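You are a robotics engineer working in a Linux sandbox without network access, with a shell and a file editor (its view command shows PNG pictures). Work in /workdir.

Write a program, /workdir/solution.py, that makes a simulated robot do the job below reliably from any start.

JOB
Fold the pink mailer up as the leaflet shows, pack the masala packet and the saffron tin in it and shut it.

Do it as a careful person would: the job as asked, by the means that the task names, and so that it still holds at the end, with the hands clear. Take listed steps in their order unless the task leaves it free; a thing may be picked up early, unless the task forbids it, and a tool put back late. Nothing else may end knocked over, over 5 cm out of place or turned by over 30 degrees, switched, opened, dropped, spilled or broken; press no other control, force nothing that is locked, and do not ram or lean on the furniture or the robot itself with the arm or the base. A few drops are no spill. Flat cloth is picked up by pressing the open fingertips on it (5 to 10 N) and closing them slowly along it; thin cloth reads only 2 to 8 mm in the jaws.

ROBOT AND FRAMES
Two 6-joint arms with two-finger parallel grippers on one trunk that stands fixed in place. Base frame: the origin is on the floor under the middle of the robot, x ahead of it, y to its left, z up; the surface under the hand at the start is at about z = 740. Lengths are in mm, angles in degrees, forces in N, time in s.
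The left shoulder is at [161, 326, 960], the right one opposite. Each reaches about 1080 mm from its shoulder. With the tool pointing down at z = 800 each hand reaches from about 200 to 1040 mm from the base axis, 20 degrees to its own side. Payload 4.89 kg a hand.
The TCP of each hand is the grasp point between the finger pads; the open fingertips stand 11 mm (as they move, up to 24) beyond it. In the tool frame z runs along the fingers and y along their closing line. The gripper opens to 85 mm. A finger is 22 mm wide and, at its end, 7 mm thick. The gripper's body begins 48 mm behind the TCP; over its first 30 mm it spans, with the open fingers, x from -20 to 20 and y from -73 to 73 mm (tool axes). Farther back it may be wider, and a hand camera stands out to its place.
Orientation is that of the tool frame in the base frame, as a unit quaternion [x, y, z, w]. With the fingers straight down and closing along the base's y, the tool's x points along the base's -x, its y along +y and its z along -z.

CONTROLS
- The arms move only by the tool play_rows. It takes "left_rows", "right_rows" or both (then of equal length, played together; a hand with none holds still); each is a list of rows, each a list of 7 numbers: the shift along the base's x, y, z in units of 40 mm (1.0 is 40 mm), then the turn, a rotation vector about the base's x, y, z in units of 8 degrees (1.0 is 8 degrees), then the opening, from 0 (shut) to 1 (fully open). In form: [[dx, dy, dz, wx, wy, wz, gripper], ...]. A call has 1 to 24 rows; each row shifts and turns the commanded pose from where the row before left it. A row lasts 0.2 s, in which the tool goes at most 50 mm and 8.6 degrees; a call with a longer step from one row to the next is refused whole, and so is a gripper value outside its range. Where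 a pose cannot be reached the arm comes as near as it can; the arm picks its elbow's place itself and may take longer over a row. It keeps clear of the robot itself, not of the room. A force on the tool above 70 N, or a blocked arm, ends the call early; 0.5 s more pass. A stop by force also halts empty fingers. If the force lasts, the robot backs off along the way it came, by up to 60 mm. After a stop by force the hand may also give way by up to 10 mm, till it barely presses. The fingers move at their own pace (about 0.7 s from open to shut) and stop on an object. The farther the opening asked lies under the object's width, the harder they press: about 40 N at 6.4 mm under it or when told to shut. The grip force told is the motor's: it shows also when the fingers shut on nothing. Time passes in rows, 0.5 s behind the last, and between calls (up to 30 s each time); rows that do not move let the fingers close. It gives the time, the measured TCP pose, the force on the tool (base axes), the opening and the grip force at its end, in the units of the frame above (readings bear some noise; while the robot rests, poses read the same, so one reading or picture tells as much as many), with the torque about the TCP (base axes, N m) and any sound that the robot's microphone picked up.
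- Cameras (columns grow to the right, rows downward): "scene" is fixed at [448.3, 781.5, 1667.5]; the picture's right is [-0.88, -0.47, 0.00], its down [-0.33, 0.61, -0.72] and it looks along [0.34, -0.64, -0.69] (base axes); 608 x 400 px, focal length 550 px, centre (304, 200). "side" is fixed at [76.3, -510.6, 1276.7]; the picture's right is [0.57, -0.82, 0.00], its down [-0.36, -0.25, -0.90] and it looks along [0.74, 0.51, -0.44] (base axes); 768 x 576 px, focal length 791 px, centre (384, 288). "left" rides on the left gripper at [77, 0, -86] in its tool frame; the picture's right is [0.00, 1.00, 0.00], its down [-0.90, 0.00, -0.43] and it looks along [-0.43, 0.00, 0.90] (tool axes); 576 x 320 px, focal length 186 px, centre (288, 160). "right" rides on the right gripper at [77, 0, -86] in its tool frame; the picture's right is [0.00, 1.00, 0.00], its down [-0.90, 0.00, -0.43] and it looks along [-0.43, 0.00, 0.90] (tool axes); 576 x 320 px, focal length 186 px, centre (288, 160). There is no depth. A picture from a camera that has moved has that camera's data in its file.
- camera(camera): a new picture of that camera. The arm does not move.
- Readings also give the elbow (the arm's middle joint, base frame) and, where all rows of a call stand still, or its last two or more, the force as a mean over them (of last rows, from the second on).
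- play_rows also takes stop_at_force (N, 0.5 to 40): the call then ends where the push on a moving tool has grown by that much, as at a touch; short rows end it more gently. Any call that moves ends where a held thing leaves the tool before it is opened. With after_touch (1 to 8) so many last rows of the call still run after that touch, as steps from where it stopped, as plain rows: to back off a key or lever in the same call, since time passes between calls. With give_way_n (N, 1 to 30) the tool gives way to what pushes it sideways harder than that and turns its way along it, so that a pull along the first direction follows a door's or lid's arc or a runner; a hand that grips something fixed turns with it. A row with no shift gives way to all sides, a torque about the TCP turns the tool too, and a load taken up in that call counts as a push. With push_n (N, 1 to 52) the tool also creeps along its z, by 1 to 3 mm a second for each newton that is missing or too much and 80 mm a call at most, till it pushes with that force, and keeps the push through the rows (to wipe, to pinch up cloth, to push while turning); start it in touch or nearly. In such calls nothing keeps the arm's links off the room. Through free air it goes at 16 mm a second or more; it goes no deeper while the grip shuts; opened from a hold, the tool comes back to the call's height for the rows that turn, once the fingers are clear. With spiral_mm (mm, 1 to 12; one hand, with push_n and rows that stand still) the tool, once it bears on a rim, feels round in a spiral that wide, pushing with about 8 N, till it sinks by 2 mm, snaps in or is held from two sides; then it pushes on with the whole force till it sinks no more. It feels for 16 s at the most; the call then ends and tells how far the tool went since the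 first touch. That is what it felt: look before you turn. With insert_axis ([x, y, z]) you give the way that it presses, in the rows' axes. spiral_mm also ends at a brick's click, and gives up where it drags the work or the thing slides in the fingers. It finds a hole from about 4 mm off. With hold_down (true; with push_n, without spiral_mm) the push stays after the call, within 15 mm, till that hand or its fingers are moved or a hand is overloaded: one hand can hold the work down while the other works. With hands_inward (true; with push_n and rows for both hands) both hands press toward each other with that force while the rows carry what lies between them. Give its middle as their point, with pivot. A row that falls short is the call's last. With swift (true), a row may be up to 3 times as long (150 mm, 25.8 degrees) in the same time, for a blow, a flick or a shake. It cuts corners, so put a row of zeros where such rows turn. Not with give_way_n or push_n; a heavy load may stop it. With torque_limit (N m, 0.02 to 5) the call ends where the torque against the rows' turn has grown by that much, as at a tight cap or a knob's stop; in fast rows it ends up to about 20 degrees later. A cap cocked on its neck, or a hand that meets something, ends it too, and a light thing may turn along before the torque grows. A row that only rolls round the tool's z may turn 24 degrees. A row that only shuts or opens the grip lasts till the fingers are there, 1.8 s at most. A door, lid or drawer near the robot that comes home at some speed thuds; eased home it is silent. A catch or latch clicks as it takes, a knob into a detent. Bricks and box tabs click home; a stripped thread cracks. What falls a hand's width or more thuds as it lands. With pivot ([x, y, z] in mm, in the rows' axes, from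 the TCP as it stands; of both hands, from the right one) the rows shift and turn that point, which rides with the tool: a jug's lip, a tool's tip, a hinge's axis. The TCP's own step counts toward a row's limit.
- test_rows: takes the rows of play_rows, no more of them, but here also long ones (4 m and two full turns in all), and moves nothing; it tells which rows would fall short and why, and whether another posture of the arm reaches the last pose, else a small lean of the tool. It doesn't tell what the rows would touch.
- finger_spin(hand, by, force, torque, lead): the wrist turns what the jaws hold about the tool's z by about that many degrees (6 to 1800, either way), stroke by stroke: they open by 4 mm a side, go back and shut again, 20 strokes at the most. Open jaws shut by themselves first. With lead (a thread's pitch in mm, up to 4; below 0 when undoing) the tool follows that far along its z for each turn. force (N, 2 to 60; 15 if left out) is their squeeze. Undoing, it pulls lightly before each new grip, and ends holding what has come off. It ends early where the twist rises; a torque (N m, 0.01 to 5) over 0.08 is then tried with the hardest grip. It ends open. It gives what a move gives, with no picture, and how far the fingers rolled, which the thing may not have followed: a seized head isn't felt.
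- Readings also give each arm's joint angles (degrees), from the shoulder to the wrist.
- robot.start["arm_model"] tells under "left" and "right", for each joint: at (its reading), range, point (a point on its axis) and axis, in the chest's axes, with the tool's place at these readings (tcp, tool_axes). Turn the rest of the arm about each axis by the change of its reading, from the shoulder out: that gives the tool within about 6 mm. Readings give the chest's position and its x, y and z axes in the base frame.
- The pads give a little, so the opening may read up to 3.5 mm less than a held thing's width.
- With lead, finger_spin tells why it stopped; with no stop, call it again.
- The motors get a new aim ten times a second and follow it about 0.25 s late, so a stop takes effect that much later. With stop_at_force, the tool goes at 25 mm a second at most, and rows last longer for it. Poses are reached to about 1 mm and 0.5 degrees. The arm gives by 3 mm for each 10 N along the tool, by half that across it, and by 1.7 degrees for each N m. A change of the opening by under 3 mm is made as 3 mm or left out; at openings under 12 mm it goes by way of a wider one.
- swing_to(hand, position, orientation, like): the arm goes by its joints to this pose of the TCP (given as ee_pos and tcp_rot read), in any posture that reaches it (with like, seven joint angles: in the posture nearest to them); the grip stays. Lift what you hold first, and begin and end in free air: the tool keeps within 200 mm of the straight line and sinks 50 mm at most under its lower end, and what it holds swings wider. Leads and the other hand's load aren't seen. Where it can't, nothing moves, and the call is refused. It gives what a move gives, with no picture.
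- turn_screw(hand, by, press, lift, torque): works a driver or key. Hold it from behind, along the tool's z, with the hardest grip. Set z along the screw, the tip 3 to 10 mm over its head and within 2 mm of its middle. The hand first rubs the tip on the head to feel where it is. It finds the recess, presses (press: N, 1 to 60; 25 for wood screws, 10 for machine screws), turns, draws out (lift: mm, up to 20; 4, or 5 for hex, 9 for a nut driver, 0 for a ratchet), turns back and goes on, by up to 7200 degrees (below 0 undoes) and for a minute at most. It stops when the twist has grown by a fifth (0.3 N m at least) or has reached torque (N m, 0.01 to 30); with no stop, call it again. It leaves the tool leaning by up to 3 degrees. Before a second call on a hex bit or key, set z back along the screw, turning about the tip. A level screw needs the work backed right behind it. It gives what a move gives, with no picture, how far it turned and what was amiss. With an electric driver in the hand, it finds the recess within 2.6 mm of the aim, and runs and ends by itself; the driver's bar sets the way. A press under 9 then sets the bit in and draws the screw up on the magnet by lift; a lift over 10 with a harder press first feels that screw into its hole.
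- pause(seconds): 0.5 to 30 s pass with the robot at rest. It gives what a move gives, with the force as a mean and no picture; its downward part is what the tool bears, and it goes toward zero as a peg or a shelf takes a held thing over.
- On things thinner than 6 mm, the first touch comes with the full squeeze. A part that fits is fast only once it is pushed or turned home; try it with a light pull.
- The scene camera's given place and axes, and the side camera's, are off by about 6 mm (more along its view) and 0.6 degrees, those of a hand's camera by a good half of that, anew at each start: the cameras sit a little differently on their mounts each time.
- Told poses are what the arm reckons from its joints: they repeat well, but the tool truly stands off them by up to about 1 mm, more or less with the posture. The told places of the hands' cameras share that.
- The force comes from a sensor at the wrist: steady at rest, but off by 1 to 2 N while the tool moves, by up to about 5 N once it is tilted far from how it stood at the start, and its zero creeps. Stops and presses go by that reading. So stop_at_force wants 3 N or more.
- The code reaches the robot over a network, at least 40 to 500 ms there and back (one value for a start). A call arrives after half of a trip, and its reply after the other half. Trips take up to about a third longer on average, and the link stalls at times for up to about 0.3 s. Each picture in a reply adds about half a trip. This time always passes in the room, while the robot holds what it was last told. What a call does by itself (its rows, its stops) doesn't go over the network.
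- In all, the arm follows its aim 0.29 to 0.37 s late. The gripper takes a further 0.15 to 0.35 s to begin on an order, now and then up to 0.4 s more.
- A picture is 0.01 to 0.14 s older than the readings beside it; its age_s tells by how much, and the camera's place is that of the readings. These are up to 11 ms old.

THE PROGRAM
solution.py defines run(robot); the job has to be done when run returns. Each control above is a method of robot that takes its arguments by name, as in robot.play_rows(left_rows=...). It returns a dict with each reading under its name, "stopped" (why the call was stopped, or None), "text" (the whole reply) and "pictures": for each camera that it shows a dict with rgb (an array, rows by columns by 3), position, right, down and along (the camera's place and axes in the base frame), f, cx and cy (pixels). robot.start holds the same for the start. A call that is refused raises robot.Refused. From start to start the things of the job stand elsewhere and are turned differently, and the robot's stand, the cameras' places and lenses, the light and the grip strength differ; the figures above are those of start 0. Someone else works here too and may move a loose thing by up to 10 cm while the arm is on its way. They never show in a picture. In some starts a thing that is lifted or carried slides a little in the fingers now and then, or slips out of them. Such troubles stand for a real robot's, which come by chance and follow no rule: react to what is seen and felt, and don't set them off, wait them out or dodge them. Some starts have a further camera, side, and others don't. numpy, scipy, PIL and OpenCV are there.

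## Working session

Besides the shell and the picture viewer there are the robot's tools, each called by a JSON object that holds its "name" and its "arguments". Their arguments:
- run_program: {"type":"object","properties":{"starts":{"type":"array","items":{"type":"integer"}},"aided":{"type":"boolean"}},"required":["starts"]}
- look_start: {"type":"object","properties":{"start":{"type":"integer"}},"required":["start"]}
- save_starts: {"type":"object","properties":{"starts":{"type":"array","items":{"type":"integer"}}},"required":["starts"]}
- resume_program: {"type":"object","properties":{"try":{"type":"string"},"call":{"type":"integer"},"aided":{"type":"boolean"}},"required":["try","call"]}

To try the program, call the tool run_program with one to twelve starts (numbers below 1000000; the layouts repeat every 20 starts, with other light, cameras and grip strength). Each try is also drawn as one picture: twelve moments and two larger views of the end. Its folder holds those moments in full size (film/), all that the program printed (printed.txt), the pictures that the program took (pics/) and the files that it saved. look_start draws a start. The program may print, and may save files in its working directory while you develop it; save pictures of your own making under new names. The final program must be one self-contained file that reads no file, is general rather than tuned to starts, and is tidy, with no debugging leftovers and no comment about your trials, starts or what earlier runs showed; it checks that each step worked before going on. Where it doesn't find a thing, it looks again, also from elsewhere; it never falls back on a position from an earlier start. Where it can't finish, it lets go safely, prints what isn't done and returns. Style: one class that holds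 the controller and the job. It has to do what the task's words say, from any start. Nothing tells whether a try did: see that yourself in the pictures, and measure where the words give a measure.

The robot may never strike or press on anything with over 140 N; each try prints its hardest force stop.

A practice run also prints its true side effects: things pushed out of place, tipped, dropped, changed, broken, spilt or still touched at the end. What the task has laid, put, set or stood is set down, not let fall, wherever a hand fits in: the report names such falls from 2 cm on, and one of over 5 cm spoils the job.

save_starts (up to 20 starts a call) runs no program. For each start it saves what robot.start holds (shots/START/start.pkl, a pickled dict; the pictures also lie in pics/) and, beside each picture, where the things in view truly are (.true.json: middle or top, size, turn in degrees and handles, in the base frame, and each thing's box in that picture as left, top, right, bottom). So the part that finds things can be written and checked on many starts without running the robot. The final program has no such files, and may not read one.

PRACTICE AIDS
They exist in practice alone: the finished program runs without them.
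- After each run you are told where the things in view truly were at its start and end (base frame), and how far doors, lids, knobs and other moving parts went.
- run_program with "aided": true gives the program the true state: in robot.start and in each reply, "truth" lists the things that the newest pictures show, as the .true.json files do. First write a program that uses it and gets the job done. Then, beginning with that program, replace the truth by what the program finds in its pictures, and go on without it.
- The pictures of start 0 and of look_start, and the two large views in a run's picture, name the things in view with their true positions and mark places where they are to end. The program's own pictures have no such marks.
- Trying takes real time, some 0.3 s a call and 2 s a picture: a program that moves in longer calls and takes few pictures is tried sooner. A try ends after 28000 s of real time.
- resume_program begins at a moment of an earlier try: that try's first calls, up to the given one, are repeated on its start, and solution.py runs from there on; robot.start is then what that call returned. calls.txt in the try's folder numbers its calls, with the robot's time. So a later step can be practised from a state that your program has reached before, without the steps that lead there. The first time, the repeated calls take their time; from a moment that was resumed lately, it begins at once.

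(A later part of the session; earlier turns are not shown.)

```bash
cd /workdir && ls && cat job.py | sed -n 1,520p
```

```text
__pycache__
c1.py
c2.py
c3.py
c4.py
c5.py
c6.py
cal.py
cal2.py
cal3.py
cal4.py
cal5.py
ck
dbg.py
dbg_old.py
dev.py
dry
flt.py
ghost.py
ik1.py
job.py
job_old.py
kchk.py
kin.py
lsim.py
mock.py
pics
runs
seq.py
sheet.py
shots
solution.py
start0
t1.py
t2.py
t3.py
t4.py
util.py
v
vdev.py
vis.py
vv.py
"""Fold the pink mailer, pack the masala packet and the saffron tin in it, and shut it.

Mailer points are (u, v, z): u along the box to the robot's right, v toward the lid, z above the table.
The blank is laid with its front wall and the front of its side flaps over the table's edge, where a finger gets under them.
"""
import re

import cv2
import numpy as np
from numpy.linalg import norm
from scipy.spatial.transform import Rotation as Rot

HAND = {-1: "left", 1: "right"}
HANDS = tuple(HAND.values())
PACKET, TIN = "masala packet", "saffron tin"
TABLE = 740.0
CARD = 3.0
DOWN, FRONT = (0, 0, -1), (0, -1, 0)
MIDDLE = np.array([0.0, 70.0, 0.0])
INSET = 20.0
OVERSHOOT = 1.3
WRIST_REACH = 885.0
MOUNT_ERROR = {"left": (3, 3, 4, 0.3, 0.3, 0.3), "right": (3, 3, 4, 0.3, 0.3, 0.3),
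               "scene": (5, 5, 8, 0.5, 0.5, 0.5), "side": (5, 5, 8, 0.5, 0.5, 0.5)}
DRAG_SPOTS = {"base": [(15, -25), (15, 25)], "front": [(50, -86)], "back": [(50, 86), (45, 145), (45, 195), (40, 252), (102, 178)],
              "wall": [(120, -25), (120, 25), (191, -22), (191, 22)]}


class Stuck(Exception):
    """A move ended early, or the fingers did not feel what they should."""


class Unfinished(Exception):
    """A step did not work in any of its tries."""


def sin(a):
    return np.sin(np.radians(a))


def cos(a):
    return np.cos(np.radians(a))


def unit(v):
    return np.asarray(v, float) / norm(v)


def about_z(a):
    return Rot.from_euler("z", a, degrees=True)


def turn_matrix(axis, angle):
    return cv2.Rodrigues(np.multiply(axis, np.radians(angle), dtype=float))[0]


def wrap(a, period=360):
    return (a + period / 2) % period - period / 2


def ramp(x, low, high):
    return np.clip((x - low) / (high - low), 0, 1)


def reach(opening):
    """How far the fingertips stand beyond the TCP."""
    return np.sqrt(57.5 ** 2 - (opening / 2 - 5.7) ** 2) - 33.0


def tool_pose(point, along=DOWN, camera=(-1, 0, 0), opening=0.0, toward=None, finger=None):
    """(TCP, rotation, opening) with the fingertips at a point: their middle, or one finger's, or the corner that lies toward a direction."""
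    z = unit(along)
    x = unit(camera - z * np.dot(camera, z))
    axes = np.column_stack([x, np.cross(z, x), z])
    tip, half = np.array([0.0, 0.0, reach(opening)]), 7.5
    if finger is not None:
        tip[1], half = np.sign(axes[:, 1] @ finger) * (opening / 2 + 3.75), 3.75
    if toward is not None:
        tip[:2] += np.clip(8 * unit(toward) @ axes[:, :2], -1, 1) * (11, half)
    return point - axes @ tip, Rot.from_matrix(axes), opening


def over(pose, height):
    return pose[0] + (0, 0, height), pose[1], pose[2]


def pressing(pose, force):
    """The pose to aim at, so that the yielding arm presses down at this one."""
    z = pose[1].apply((0, 0, 1))
    return pose[0] + force * (np.array([0, 0, -0.42]) - 0.15 * z * z[2]), pose[1], pose[2]


# ---- shapes

def die_cut():
    """The blank's panels: name -> (parent, a point of the crease, its axis, outline)."""
    def mirrored(half):
        return half + [(-u, v) for u, v in half[::-1]]

    def strip(near, far, near_half, far_half):
        return [(near, -near_half), (far, -far_half), (far, far_half), (near, near_half)]

    panels = {"base": (None, (0, 0), (1, 0), mirrored([(88, -54), (88, 54)])),
              "front": ("base", (0, -54), (-1, 0), mirrored([(85, -118), (85, -54)])),
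              "back": ("base", (0, 54), (1, 0), mirrored([(85, 54), (85, 119)])),
              "lid": ("back", (0, 119), (1, 0), mirrored([(77, 119), (77, 223.6)])),
              "tuck": ("lid", (0, 223.6), (1, 0), mirrored([(72.5, 223.6), (72.5, 262.5), (66.3, 275.3), (53, 281.5)]))}
    ear = [(85, 56.5), (134.3, 56.5), (134.3, 100.5), (108, 115.5), (85, 116.5)]
    wing = [(77, 121), (90, 123.4), (104, 131.5), (119.5, 147.3), (132.5, 167), (132.5, 196.5), (77, 217.3)]
    for side, hand in HAND.items():
        for name, parent, outline in (("front ear", "front", [(u, -v) for u, v in ear]), ("back ear", "back", ear),
                                      ("wall", "base", strip(88, 153.2, 55.5, 55.5)),
                                      ("rim", hand + " wall", strip(153.2, 160.1, 51, 51)),
                                      ("lining", hand + " rim", strip(160.1, 223.6, 51, 48.5)), ("wing", "lid", wing)):
            panels[f"{hand} {name}"] = parent, (side * outline[0][0], 0), (0, -side), [(side * u, v) for u, v in outline]
    return panels


PANELS = die_cut()
FLAT = dict.fromkeys(list(PANELS)[1:], 0.0)


def mailer_shape(state):
    """Each panel's outline in the middle of the card, with its normal. A tipped blank rests on its back wall and lid."""
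    level = turn_matrix((0, 0, 1), state["yaw"])
    tipped = level @ turn_matrix((-1, 0, 0), state["back"] * state["tipped"])
    frames, parts = {None: (tipped, (state["x"], state["y"], TABLE + CARD / 2) + (level - tipped)[:, 1] * 54)}, []
    for name, (parent, point, axis, outline) in PANELS.items():
        R, t = frames[parent]
        fold = R @ turn_matrix((*axis, 0), state.get(name, 0.0))
        frames[name] = fold, t + (R - fold)[:, :2] @ point
        parts.append((outline @ fold[:, :2].T + frames[name][1], fold[:, 2]))
    return parts


def item_shape(outline):
    """An upright prism. Its halo makes up for colours that spread or shrink in a picture."""
    prism = np.array([(u, v, z) for u, v in outline for z in (-9.5, 9.5)])
    outward = prism / np.abs(prism).max(0) * (1, 1, 0.5)
    return lambda s: [((prism + s["halo"] * outward) @ turn_matrix((0, 0, 1), s["yaw"]).T + (s["x"], s["y"], s["z"] + 9.5), np.zeros(3))]


SHAPES = {"mailer": mailer_shape, PACKET: item_shape([(u, v) for u in (-44, 44) for v in (-25, 25)]),
          TIN: item_shape([(25 * cos(a), 25 * sin(a)) for a in range(0, 360, 15)])}


# ---- vision

def filled(mask):
    """The convex hulls of a mask's patches."""
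    hulls = np.zeros(mask.shape, np.uint8)
    closed = cv2.morphologyEx(mask.astype(np.uint8), cv2.MORPH_CLOSE, np.ones((3, 3)))
    for contour in cv2.findContours(closed, cv2.RETR_EXTERNAL, cv2.CHAIN_APPROX_SIMPLE)[0]:
        cv2.fillConvexPoly(hulls, cv2.convexHull(contour), 1)
    return hulls.astype(np.float32)


def segment(rgb):
    """For each thing: where it shows, and where the picture can tell. Colours are judged against the table's wood."""
    log = np.log(cv2.GaussianBlur(rgb.astype(np.float32), (0, 0), 0.6) + 6)
    tone = np.dstack([log[..., 0] - log[..., 1], log[..., 2] - log[..., 1], log[..., 0]])
    wooden = ((tone > (0.03, -0.7, 4.2)) & (tone < (0.45, -0.27, 9))).all(2)
    wood = np.median(tone[wooden], axis=0) if wooden.mean() > 0.02 else (0.17, -0.38, 5.1)
    red, blue, light = np.moveaxis(tone - wood, 2, 0).astype(np.float32)
    rosy, grey = (0.867 * red + 0.5 * blue) / 0.3, (0.867 * blue - 0.5 * red) / 0.38
    lit = ramp(light, -1.2, -0.9)
    tin = cv2.dilate(filled((rosy > 0.7) & (grey > 1.25)), np.ones((3, 3)))
    packet = filled(((rosy > 0.9) & (grey < -0.6)) | (blue < -0.3))
    rest = 1 - cv2.dilate(np.maximum(tin, packet), np.ones((3, 3)))
    pink = ramp(rosy, 0.2, 0.9) * ramp(grey, -0.4, -0.1) * ramp(light, -1.4, -1.1) * rest
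    backdrop = ramp(rosy, 0.9, 0.2) * ramp(grey, 0.85, 0.7) * lit * rest
    plain = ramp(rosy, 0.5, 0.3) * lit * rest
    known = np.maximum(1 - rest, np.maximum(pink, backdrop))
    return {"mailer": (pink, pink + backdrop), PACKET: (packet, known), TIN: (tin, known),
            "table": (ramp(grey, 0.45, 0.1) * plain, plain)}


def make_view(camera, picture, reply):
    """A picture ready for fitting. The finger pads take on the colours round them, so nothing is known where they show."""
    view = {"camera": camera, "position": np.array(picture["position"], float), "f": picture["f"],
            "axes": np.array([picture[k] for k in ("right", "down", "along")], float).T, "centre": np.array([picture["cx"], picture["cy"]])}
    clear = np.ones(picture["rgb"].shape[:2], np.float32)
    for hand in HANDS:
        opening = reply[hand + "_gripper_width"]
        for side in (-1, 1):
            pad = [(x, side * (opening / 2 + y), reach(opening) + z) for x in (-14, 14) for y in (-3, 12) for z in (-50, 3)]
            pad = Rot.from_quat(reply[hand + "_tcp_rot"]).apply(pad) + reply[hand + "_ee_pos"]
            if ((pad - view["position"]) @ view["axes"][:, 2]).min() > 15:
                cv2.fillConvexPoly(clear, cv2.convexHull(project(view, np.zeros(6), pad).astype(np.int32)), 0)
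    view["seen"] = {thing: (shown * clear, known * clear) for thing, (shown, known) in segment(picture["rgb"]).items()}
    return view


def project(view, mount, points):
    """Pixels of base points, for a camera that is shifted and turned on its mount by so much."""
    p = ((points - view["position"]) @ view["axes"] - mount[:3]) @ cv2.Rodrigues(np.radians(mount[3:]))[0]
    return view["centre"] + view["f"] * p[..., :2] / np.maximum(p[..., 2:], 15)


def plan_view(thing, views, mounts, height, xs, ys):
    """On a level plane: how many views show a thing there, and how many can tell."""
    plane = np.dstack([*np.meshgrid(xs, ys, indexing="ij"), np.full((len(xs), len(ys)), height)])
    total = np.zeros((2, len(xs), len(ys)), np.float32)
    for view in views:
        pixels = (project(view, mounts[view["camera"]], plane) - 0.5).astype(np.float32)
        total += [cv2.remap(m, pixels, None, cv2.INTER_LINEAR) for m in view["seen"][thing]]
    return total


def windows(thing, views, mounts, state, grain, margin):
    """The parts of the views round a thing, with pixels of about that grain."""
    points, found = np.vstack([p for p, _ in SHAPES[thing](state)]), []
    for view in views:
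        per_mm = view["f"] / norm(points.mean(0) - view["position"])
        pixels, size = project(view, mounts[view["camera"]], points), view["seen"][thing][0].shape[::-1]
        low = np.clip(pixels.min(0) - margin * per_mm, 0, size).astype(int)
        high = np.clip(pixels.max(0) + margin * per_mm, 0, size).astype(int)
        cells = ((high - low) / max(1.0, grain * per_mm)).astype(int)
        if cells.min() > 3:
            shown, known = (cv2.resize(m[low[1]:high[1], low[0]:high[0]], tuple(cells), interpolation=cv2.INTER_AREA)
                            for m in view["seen"][thing])
            found.append({**view, "low": low, "zoom": cells / (high - low), "shown": shown, "known": known})
    return found


def corners(window, mount, parts):
    """Where the corners of the parts' near faces lie in a window."""
    faces = np.vstack([p + n * CARD / 2 * np.sign((window["position"] - p[0]) @ n) for p, n in parts])
    return (project(window, mount, faces) - window["low"]) * window["zoom"] - 0.5


def silhouette(window, pixels, parts):
    """The parts drawn into a window, and the pairs of corners that bound each of them."""
    rows, columns = window["shown"].shape
    canvas, sides, first = np.zeros((4 * rows, 4 * columns), np.uint8), [], 0
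    for points, _ in parts:
        hull = first + cv2.convexHull(pixels[first:first + len(points)].astype(np.float32), returnPoints=False).ravel()
        cv2.fillConvexPoly(canvas, (pixels[hull] * 64 + 24).round().astype(np.int32), 255, shift=4)
        sides += zip(hull, np.roll(hull, -1))
        first += len(points)
    return cv2.resize(canvas, (columns, rows), interpolation=cv2.INTER_AREA) / np.float32(255), np.array(sides)


def agreement(thing, cut, mounts, state):
    """Overlap of a thing's silhouettes with what the windows show, from 0 to 1."""
    parts, both, either = SHAPES[thing](state), 0.0, 10.0
    for window in cut:
        drawn = silhouette(window, corners(window, mounts[window["camera"]], parts), parts)[0] * window["known"]
        both, either = both + np.minimum(drawn, window["shown"]).sum(), either + np.maximum(drawn, window["shown"]).sum()
    return both / either


def outline_errors(window, pixels, moves, parts):
    """Along a silhouette: how far it sticks out of what the window shows, how each move changes that, and how sure it is."""
    drawn, sides = silhouette(window, pixels, parts)
    span = pixels[sides[:, 1]] - pixels[sides[:, 0]]
    length = norm(span, axis=1) + 1e-9
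    count = np.ceil(np.minimum(length, 600) / 2).astype(int)
    side = np.repeat(np.arange(len(sides)), count)
    share = np.concatenate([(np.arange(n) + 0.5) / n for n in count])[:, None]
    points, moves = (p[..., sides[side, 0], :] * (1 - share) + p[..., sides[side, 1], :] * share for p in (pixels, moves))
    outward = (span[:, ::-1] * (1, -1) / length[:, None])[side]
    across = (points[:, None] + np.arange(-2.5, 3)[:, None] * outward[:, None]).astype(np.float32)
    drawn, shown, known = (cv2.remap(m, across, None, cv2.INTER_LINEAR) for m in (drawn, window["shown"], window["known"]))
    sure = (drawn[:, 4] < 0.2) * ramp(known[:, 1:5].mean(1), 0.4, 1.0) * (length / count)[side]
    return (drawn * known - shown).sum(1), (moves * outward).sum(2), sure


def fit(thing, views, mounts, guess, spread, grains=(8, 4, 2, 1), loose=()):
    """Fit a thing's silhouettes to the views. spread tells how far each value may be off; the loose cameras' mounts are fitted too."""
    sigma = np.concatenate([list(spread.values()), *(MOUNT_ERROR[c] for c in loose)])
    prior = np.concatenate([[guess[name] for name in spread], np.zeros(6 * len(loose))])
    x = np.concatenate([prior[:len(spread)], *(mounts[c] for c in loose)])

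    def unpack(values):
        return {**guess, **dict(zip(spread, values))}, {**mounts, **dict(zip(loose, values[len(spread):].reshape(-1, 6)))}

    for grain in grains:
        cut = windows(thing, views, unpack(x)[1], unpack(x)[0], grain, 15 + 5 * grain)
        for _ in range(8):
            trials = [(SHAPES[thing](state), cameras) for state, cameras in map(unpack, [x, *(x + 0.01 * np.eye(len(x)))])]
            H, g = np.diag(sigma ** -2.0), (x - prior) / sigma ** 2
            for window in cut:
                pixels = np.array([corners(window, cameras[window["camera"]], parts) for parts, cameras in trials])
                error, J, sure = outline_errors(window, pixels[0], (pixels[1:] - pixels[0]) / 0.01, trials[0][0])
                weighted = J * (0.2 * sure / (1 + error ** 2))
                H, g = H + weighted @ J.T, g + weighted @ error
            change = -np.linalg.solve(H, g)
            x = x + change
            if np.abs(change).max() < 0.1 * grain:
                break
    return unpack(x)


def search_blank(views, mounts):
    """The flat blank anywhere on the table, with the share of it that was seen."""
    xs, ys = np.arange(200, 1400, 6.0), np.arange(-800, 800, 6.0)
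    shown, known = plan_view("mailer", views, mounts, TABLE + CARD, xs, ys)
    votes, found = (2 * shown - known) / np.maximum(known, 1), []
    for yaw in np.arange(-180.0, 180, 5):
        stencil = np.zeros((101, 101), np.float32)
        for outline, _ in mailer_shape({"x": 0, "y": 0, "yaw": yaw, "tipped": 0, **FLAT}):
            cv2.fillConvexPoly(stencil, (outline[:, 1::-1] / 6 + 50).round().astype(np.int32), 1)
        score = cv2.matchTemplate(votes, stencil, cv2.TM_CCORR) / stencil.sum()
        i, j = np.unravel_index(score.argmax(), score.shape)
        found.append(({"x": xs[i + 50], "y": ys[j + 50], "yaw": yaw, "tipped": 0, **FLAT}, score[i, j]))
    return max(found, key=lambda f: f[1])


def search_mailer(views, mounts, expected, doubts):
    """The partly folded mailer near where it is expected, trying all angles for the creases in doubt; with its agreement."""
    cut = windows("mailer", views, mounts, expected, 6, 110)

    def best(state, options, margin):
        score, other = max(((agreement("mailer", cut, mounts, {**state, **o}), i) for i, o in enumerate(options)))
        return {**state, **options[other]} if score > agreement("mailer", cut, mounts, state) + margin else state

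    def refined(state):
        spread = {"x": 10, "y": 10, "yaw": 6, **{c: 10 if c in doubts or state[c] > 10 and c in ("front", "back") else 3 for c in FLAT}}
        return fit("mailer", views, mounts, state, spread)[0]

    def reconsidered(state):
        for crease in doubts:
            poises = (0, 1) if crease == "back" and state["front"] < 30 else (state["tipped"],)
            state = best(state, [{crease: angle, "tipped": poise} for angle in range(0, 91, 10) for poise in poises], 0.006)
        return state

    shifts = [{"x": expected["x"] + dx, "y": expected["y"] + dy} for dx in range(-100, 101, 20) for dy in range(-100, 101, 20)]
    found = [refined(reconsidered(s)) for s in (expected, refined(best(expected, shifts, 0.03)))]
    state = max(found, key=lambda s: agreement("mailer", cut, mounts, s))
    return state, agreement("mailer", windows("mailer", views, mounts, state, 3, 15), mounts, state)


def search_item(name, views, mounts, floor=TABLE):
    """An item lying on that floor, or None."""
    xs, ys = np.arange(400, 1300, 4.0), np.arange(-800, 800, 4.0)
    shown, known = plan_view(name, views, mounts, floor + 12, xs, ys)
    score = cv2.blur(shown / (known + 0.3), (9, 9))
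    i, j = np.unravel_index(score.argmax(), score.shape)
    guess = {"x": xs[i], "y": ys[j], "z": floor, "yaw": 0.0, "halo": 0.0}
    cut = windows(name, views, mounts, guess, 2, 40)
    guess = max(({**guess, "yaw": yaw} for yaw in range(0, 180, 15)), key=lambda s: agreement(name, cut, mounts, s))
    state = fit(name, views, mounts, guess, {"x": 10, "y": 10, "yaw": 20, "halo": 1.5}, (4, 2, 1))[0]
    return state if score[i, j] > 0.3 and agreement(name, cut, mounts, state) > 0.4 else None


def table_edge(views, mounts):
    """The x at which the table top begins."""
    xs = np.arange(400, 900, 1.0)
    shown, known = plan_view("table", views, mounts, TABLE, xs, np.arange(-400, 400, 4.0)).sum(2)
    rise = np.convolve(shown / (known + 1), np.repeat((1, -1), 30), "valid")
    return xs[rise.argmax()] + 29.5


class Job:
    def __init__(self, robot):
        self.robot, self.reply = robot, robot.start
        self.aim = {}
        for hand in HANDS:
            self.sync(hand, min(85.0, self.opening(hand)))
        self.shoulder = {hand: np.array(robot.start["arm_model"][hand]["point"][0][:2]) for hand in HANDS}
        self.mounts = {camera: np.zeros(6) for camera in robot.start["pictures"]}
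        self.fixed_cameras = [camera for camera in self.mounts if camera not in HANDS]
        self.views, self.mailer, self.edge = [], None, None
        self.clicks = 0

    # ---- motion

    def opening(self, hand):
        return self.reply[hand + "_gripper_width"]

    def tips(self, hand):
        return self.reply[hand + "_ee_pos"] + Rot.from_quat(self.reply[hand + "_tcp_rot"]).apply((0, 0, reach(self.opening(hand))))

    def sync(self, hand, opening):
        self.aim[hand] = np.array(self.reply[hand + "_ee_pos"], float), Rot.from_quat(self.reply[hand + "_tcp_rot"]), opening

    def subdivide(self, goals, step):
        """Both hands' poses, row by row, on the way through these goals."""
        path, last = [], self.aim
        for goal in goals:
            goal = {**last, **goal}
            legs = {h: (goal[h][0] - last[h][0], (goal[h][1] * last[h][1].inv()).as_rotvec()) for h in HANDS}
            n = int(np.ceil(max(max(norm(d) / step, np.degrees(norm(w)) / 8, 0.01) for d, w in legs.values())))
            path += [{h: (last[h][0] + d * k / n, Rot.from_rotvec(w * k / n) * last[h][1], goal[h][2]) for h, (d, w) in legs.items()}
                     for k in range(1, n + 1)]
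            last = goal
        return path

    def move(self, ways, step=45.0, rest=0, carrying=False, **options):
        """Move the hands together through their poses. False if an awaited touch or a lost load ended the move."""
        ways = {h: w if isinstance(w, list) else [w] for h, w in ways.items()}
        goals = [{h: w[min(i, len(w) - 1)] for h, w in ways.items()} for i in range(max(map(len, ways.values())))]
        path, hands = self.subdivide(goals + goals[-1:] * rest, step), tuple(ways)
        while path:
            part = path[:24]
            rows = {h + "_rows": [[*((b[h][0] - a[h][0]) / 40).tolist(), *((b[h][1] * a[h][1].inv()).as_rotvec(degrees=True) / 8).tolist(),
                                   float(b[h][2] / 85)] for a, b in zip([self.aim] + part, part)] for h in hands}
            self.reply = self.robot.play_rows(**rows, **options)
            self.clicks += self.reply["text"].count("click")
            why = self.reply["stopped"] or "".join(re.findall(r".*out of reach.*", self.reply["text"]))
            if not why:
                self.aim, path = dict(part[-1]), path[24:]
                continue
            row = re.search(r"row (\d+)", why)
            path = path[min(int(row.group(1)) if row else len(part), len(part)) - 1:]
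            for hand in HANDS:
                self.sync(hand, path[0][hand][2])
            if "was asked" in why or carrying and "left the tool" in why:
                return False
            if "left the tool" not in why:
                raise Stuck(why)
            path, hands = self.subdivide(path, 45.0), HANDS
        return True

    def grip(self, hand, opening, rest=2):
        self.move({hand: (*self.aim[hand][:2], opening)}, rest=rest)

    def expect_between(self, hand, low, high, what):
        if not low < self.opening(hand) < high:
            raise Stuck(f"the {hand} hand does not hold {what}")

    def world(self, point):
        return (self.mailer["x"], self.mailer["y"], TABLE) + about_z(self.mailer["yaw"]).apply(point)

    def local(self, point):
        return about_z(-self.mailer["yaw"]).apply(point - self.world((0, 0, 0)))

    def pose(self, point, along=DOWN, camera=FRONT, opening=0.0, **contact):
        """tool_pose in the mailer's axes."""
        p, R, _ = tool_pose(np.asarray(point, float), along, camera, opening, **contact)
        return self.world(p), about_z(self.mailer["yaw"]) * R, opening

    def shifted(self, pose, by):
        return pose[0] + about_z(self.mailer["yaw"]).apply(by), pose[1], pose[2]

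    def pin(self, u, v, lean=0.0, pitch=0.0):
        """Shut fingertips on the card at (u, v), the hand leaning outward and toward the robot."""
        return self.pose((u, v, CARD), (-np.sign(u) * sin(lean), cos(lean) * sin(pitch), -cos(lean) * cos(pitch)), toward=DOWN)

    def hold(self, hand, spot, force=20.0, height=25):
        self.move({hand: over(spot, height)})
        self.move({hand: [over(spot, 3), pressing(spot, force)]}, step=10, rest=1)

    def lift(self, hand, height):
        self.move({hand: [over(self.aim[hand], 14), over(self.aim[hand], height)]})

    def vantage(self, hand, away=0.0):
        out = 1 if hand == "left" else -1
        heading = np.array([cos(30 + away / 4), -out * sin(30 + away / 4), 0])
        return tool_pose(np.array([self.edge - 50 + away, out * (160 + away), TABLE + 210 + away / 2]), sin(35) * heading + (0, 0, -cos(35)), -heading)

    def back_off(self):
        """Let go of the card and lift both hands clear of it."""
        self.move({h: (*self.aim[h][:2], min(85.0, self.opening(h) + 14) if self.opening(h) > 1.5 else 0.0) for h in HANDS}, rest=2)
        self.move({h: over(self.aim[h], max(0.0, TABLE + 200 - self.tips(h)[2])) for h in HANDS}, step=20)

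    # ---- looking

    def snap(self, cameras):
        self.views = [make_view(camera, self.robot.camera(camera=camera)["pictures"][camera], self.reply) for camera in cameras]
        return self.views

    def survey(self):
        """Find the blank and the table's edge. Seen with the wrists turned three ways, the blank also calibrates the cameras."""
        views = [make_view(camera, picture, self.robot.start) for camera, picture in self.robot.start["pictures"].items()]
        blank, share = search_blank(views, self.mounts)
        spots = [(blank["x"], blank["y"])] if share > 0.5 else []
        for x, y in spots + [(760, 0), (740, 180), (740, -180)]:
            overhead = []
            for outward, height in ((1, 250), (0, 250), (-1, 120)):
                self.move({hand: tool_pose(np.array([np.clip(x, 720, 770), np.clip(y, -120, 120) - 160 * side, TABLE + height]),
                                           camera=(abs(outward) - 1, -side * outward, 0)) for side, hand in HAND.items()}, rest=2)
                overhead += self.snap(HANDS)
            blank, share = search_blank(views + overhead, self.mounts)
            if share > 0.6:
                self.edge = table_edge(overhead[:2], self.mounts)
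                self.move({hand: self.vantage(hand) for hand in HANDS}, rest=2)
                self.views = overhead + self.snap(self.mounts)
                self.mailer, self.mounts = fit("mailer", self.views, self.mounts, blank, {"x": 20, "y": 20, "yaw": 8}, loose=tuple(self.mounts))
                self.edge = table_edge(overhead[:2], self.mounts)
                return True
        return False

    def look(self, expected=None, hands=HANDS):
        """Stand back and measure the mailer's place and creases, given the angles that the last step should have left."""
        expected = expected or {}
        for away in (0, 60, 120):
            self.move({hand: self.vantage(hand, away) for hand in hands}, rest=2)
            views = self.snap([*hands, *self.fixed_cameras])
            guess = {**self.mailer, **expected}
            if max(guess[crease] for crease in FLAT) < 8:
                state = fit("mailer", views, self.mounts, search_blank(views, self.mounts)[0], {"x": 20, "y": 20, "yaw": 8})[0]
                score = agreement("mailer", windows("mailer", views, self.mounts, state, 3, 15), self.mounts, state)
            else:
                state, score = search_mailer(views, self.mounts, guess, [c for c in expected if c in FLAT])
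            if score > 0.75:
                self.mailer = state
                return
        raise Unfinished("the mailer is not to be seen")

    def find_item(self, name):
        """Where an item lies on the table, from the last pictures or from new ones."""
        found = search_item(name, self.views, self.mounts)
        for away in (0, 120, 200):
            if found is None:
                self.move({hand: self.vantage(hand, away) for hand in HANDS}, rest=2)
                found = search_item(name, self.snap(self.mounts), self.mounts)
        if found is None:
            raise Unfinished(f"the {name} is not to be seen")
        return found

    # ---- carrying the items

    def jaws(self, point, yaw, opening, lean=(0, 0, 0)):
        """Jaws round an item whose underside has its middle at this point; they close across the direction yaw."""
        heading = np.array([cos(yaw), sin(yaw), 0])
        return tool_pose(np.add(point, (0, 0, 6 + 25 * norm(lean))), sin(15) * heading + (0, 0, -cos(15)) + lean, -heading, opening)

    def grasp_pose(self, name, hand, item):
```

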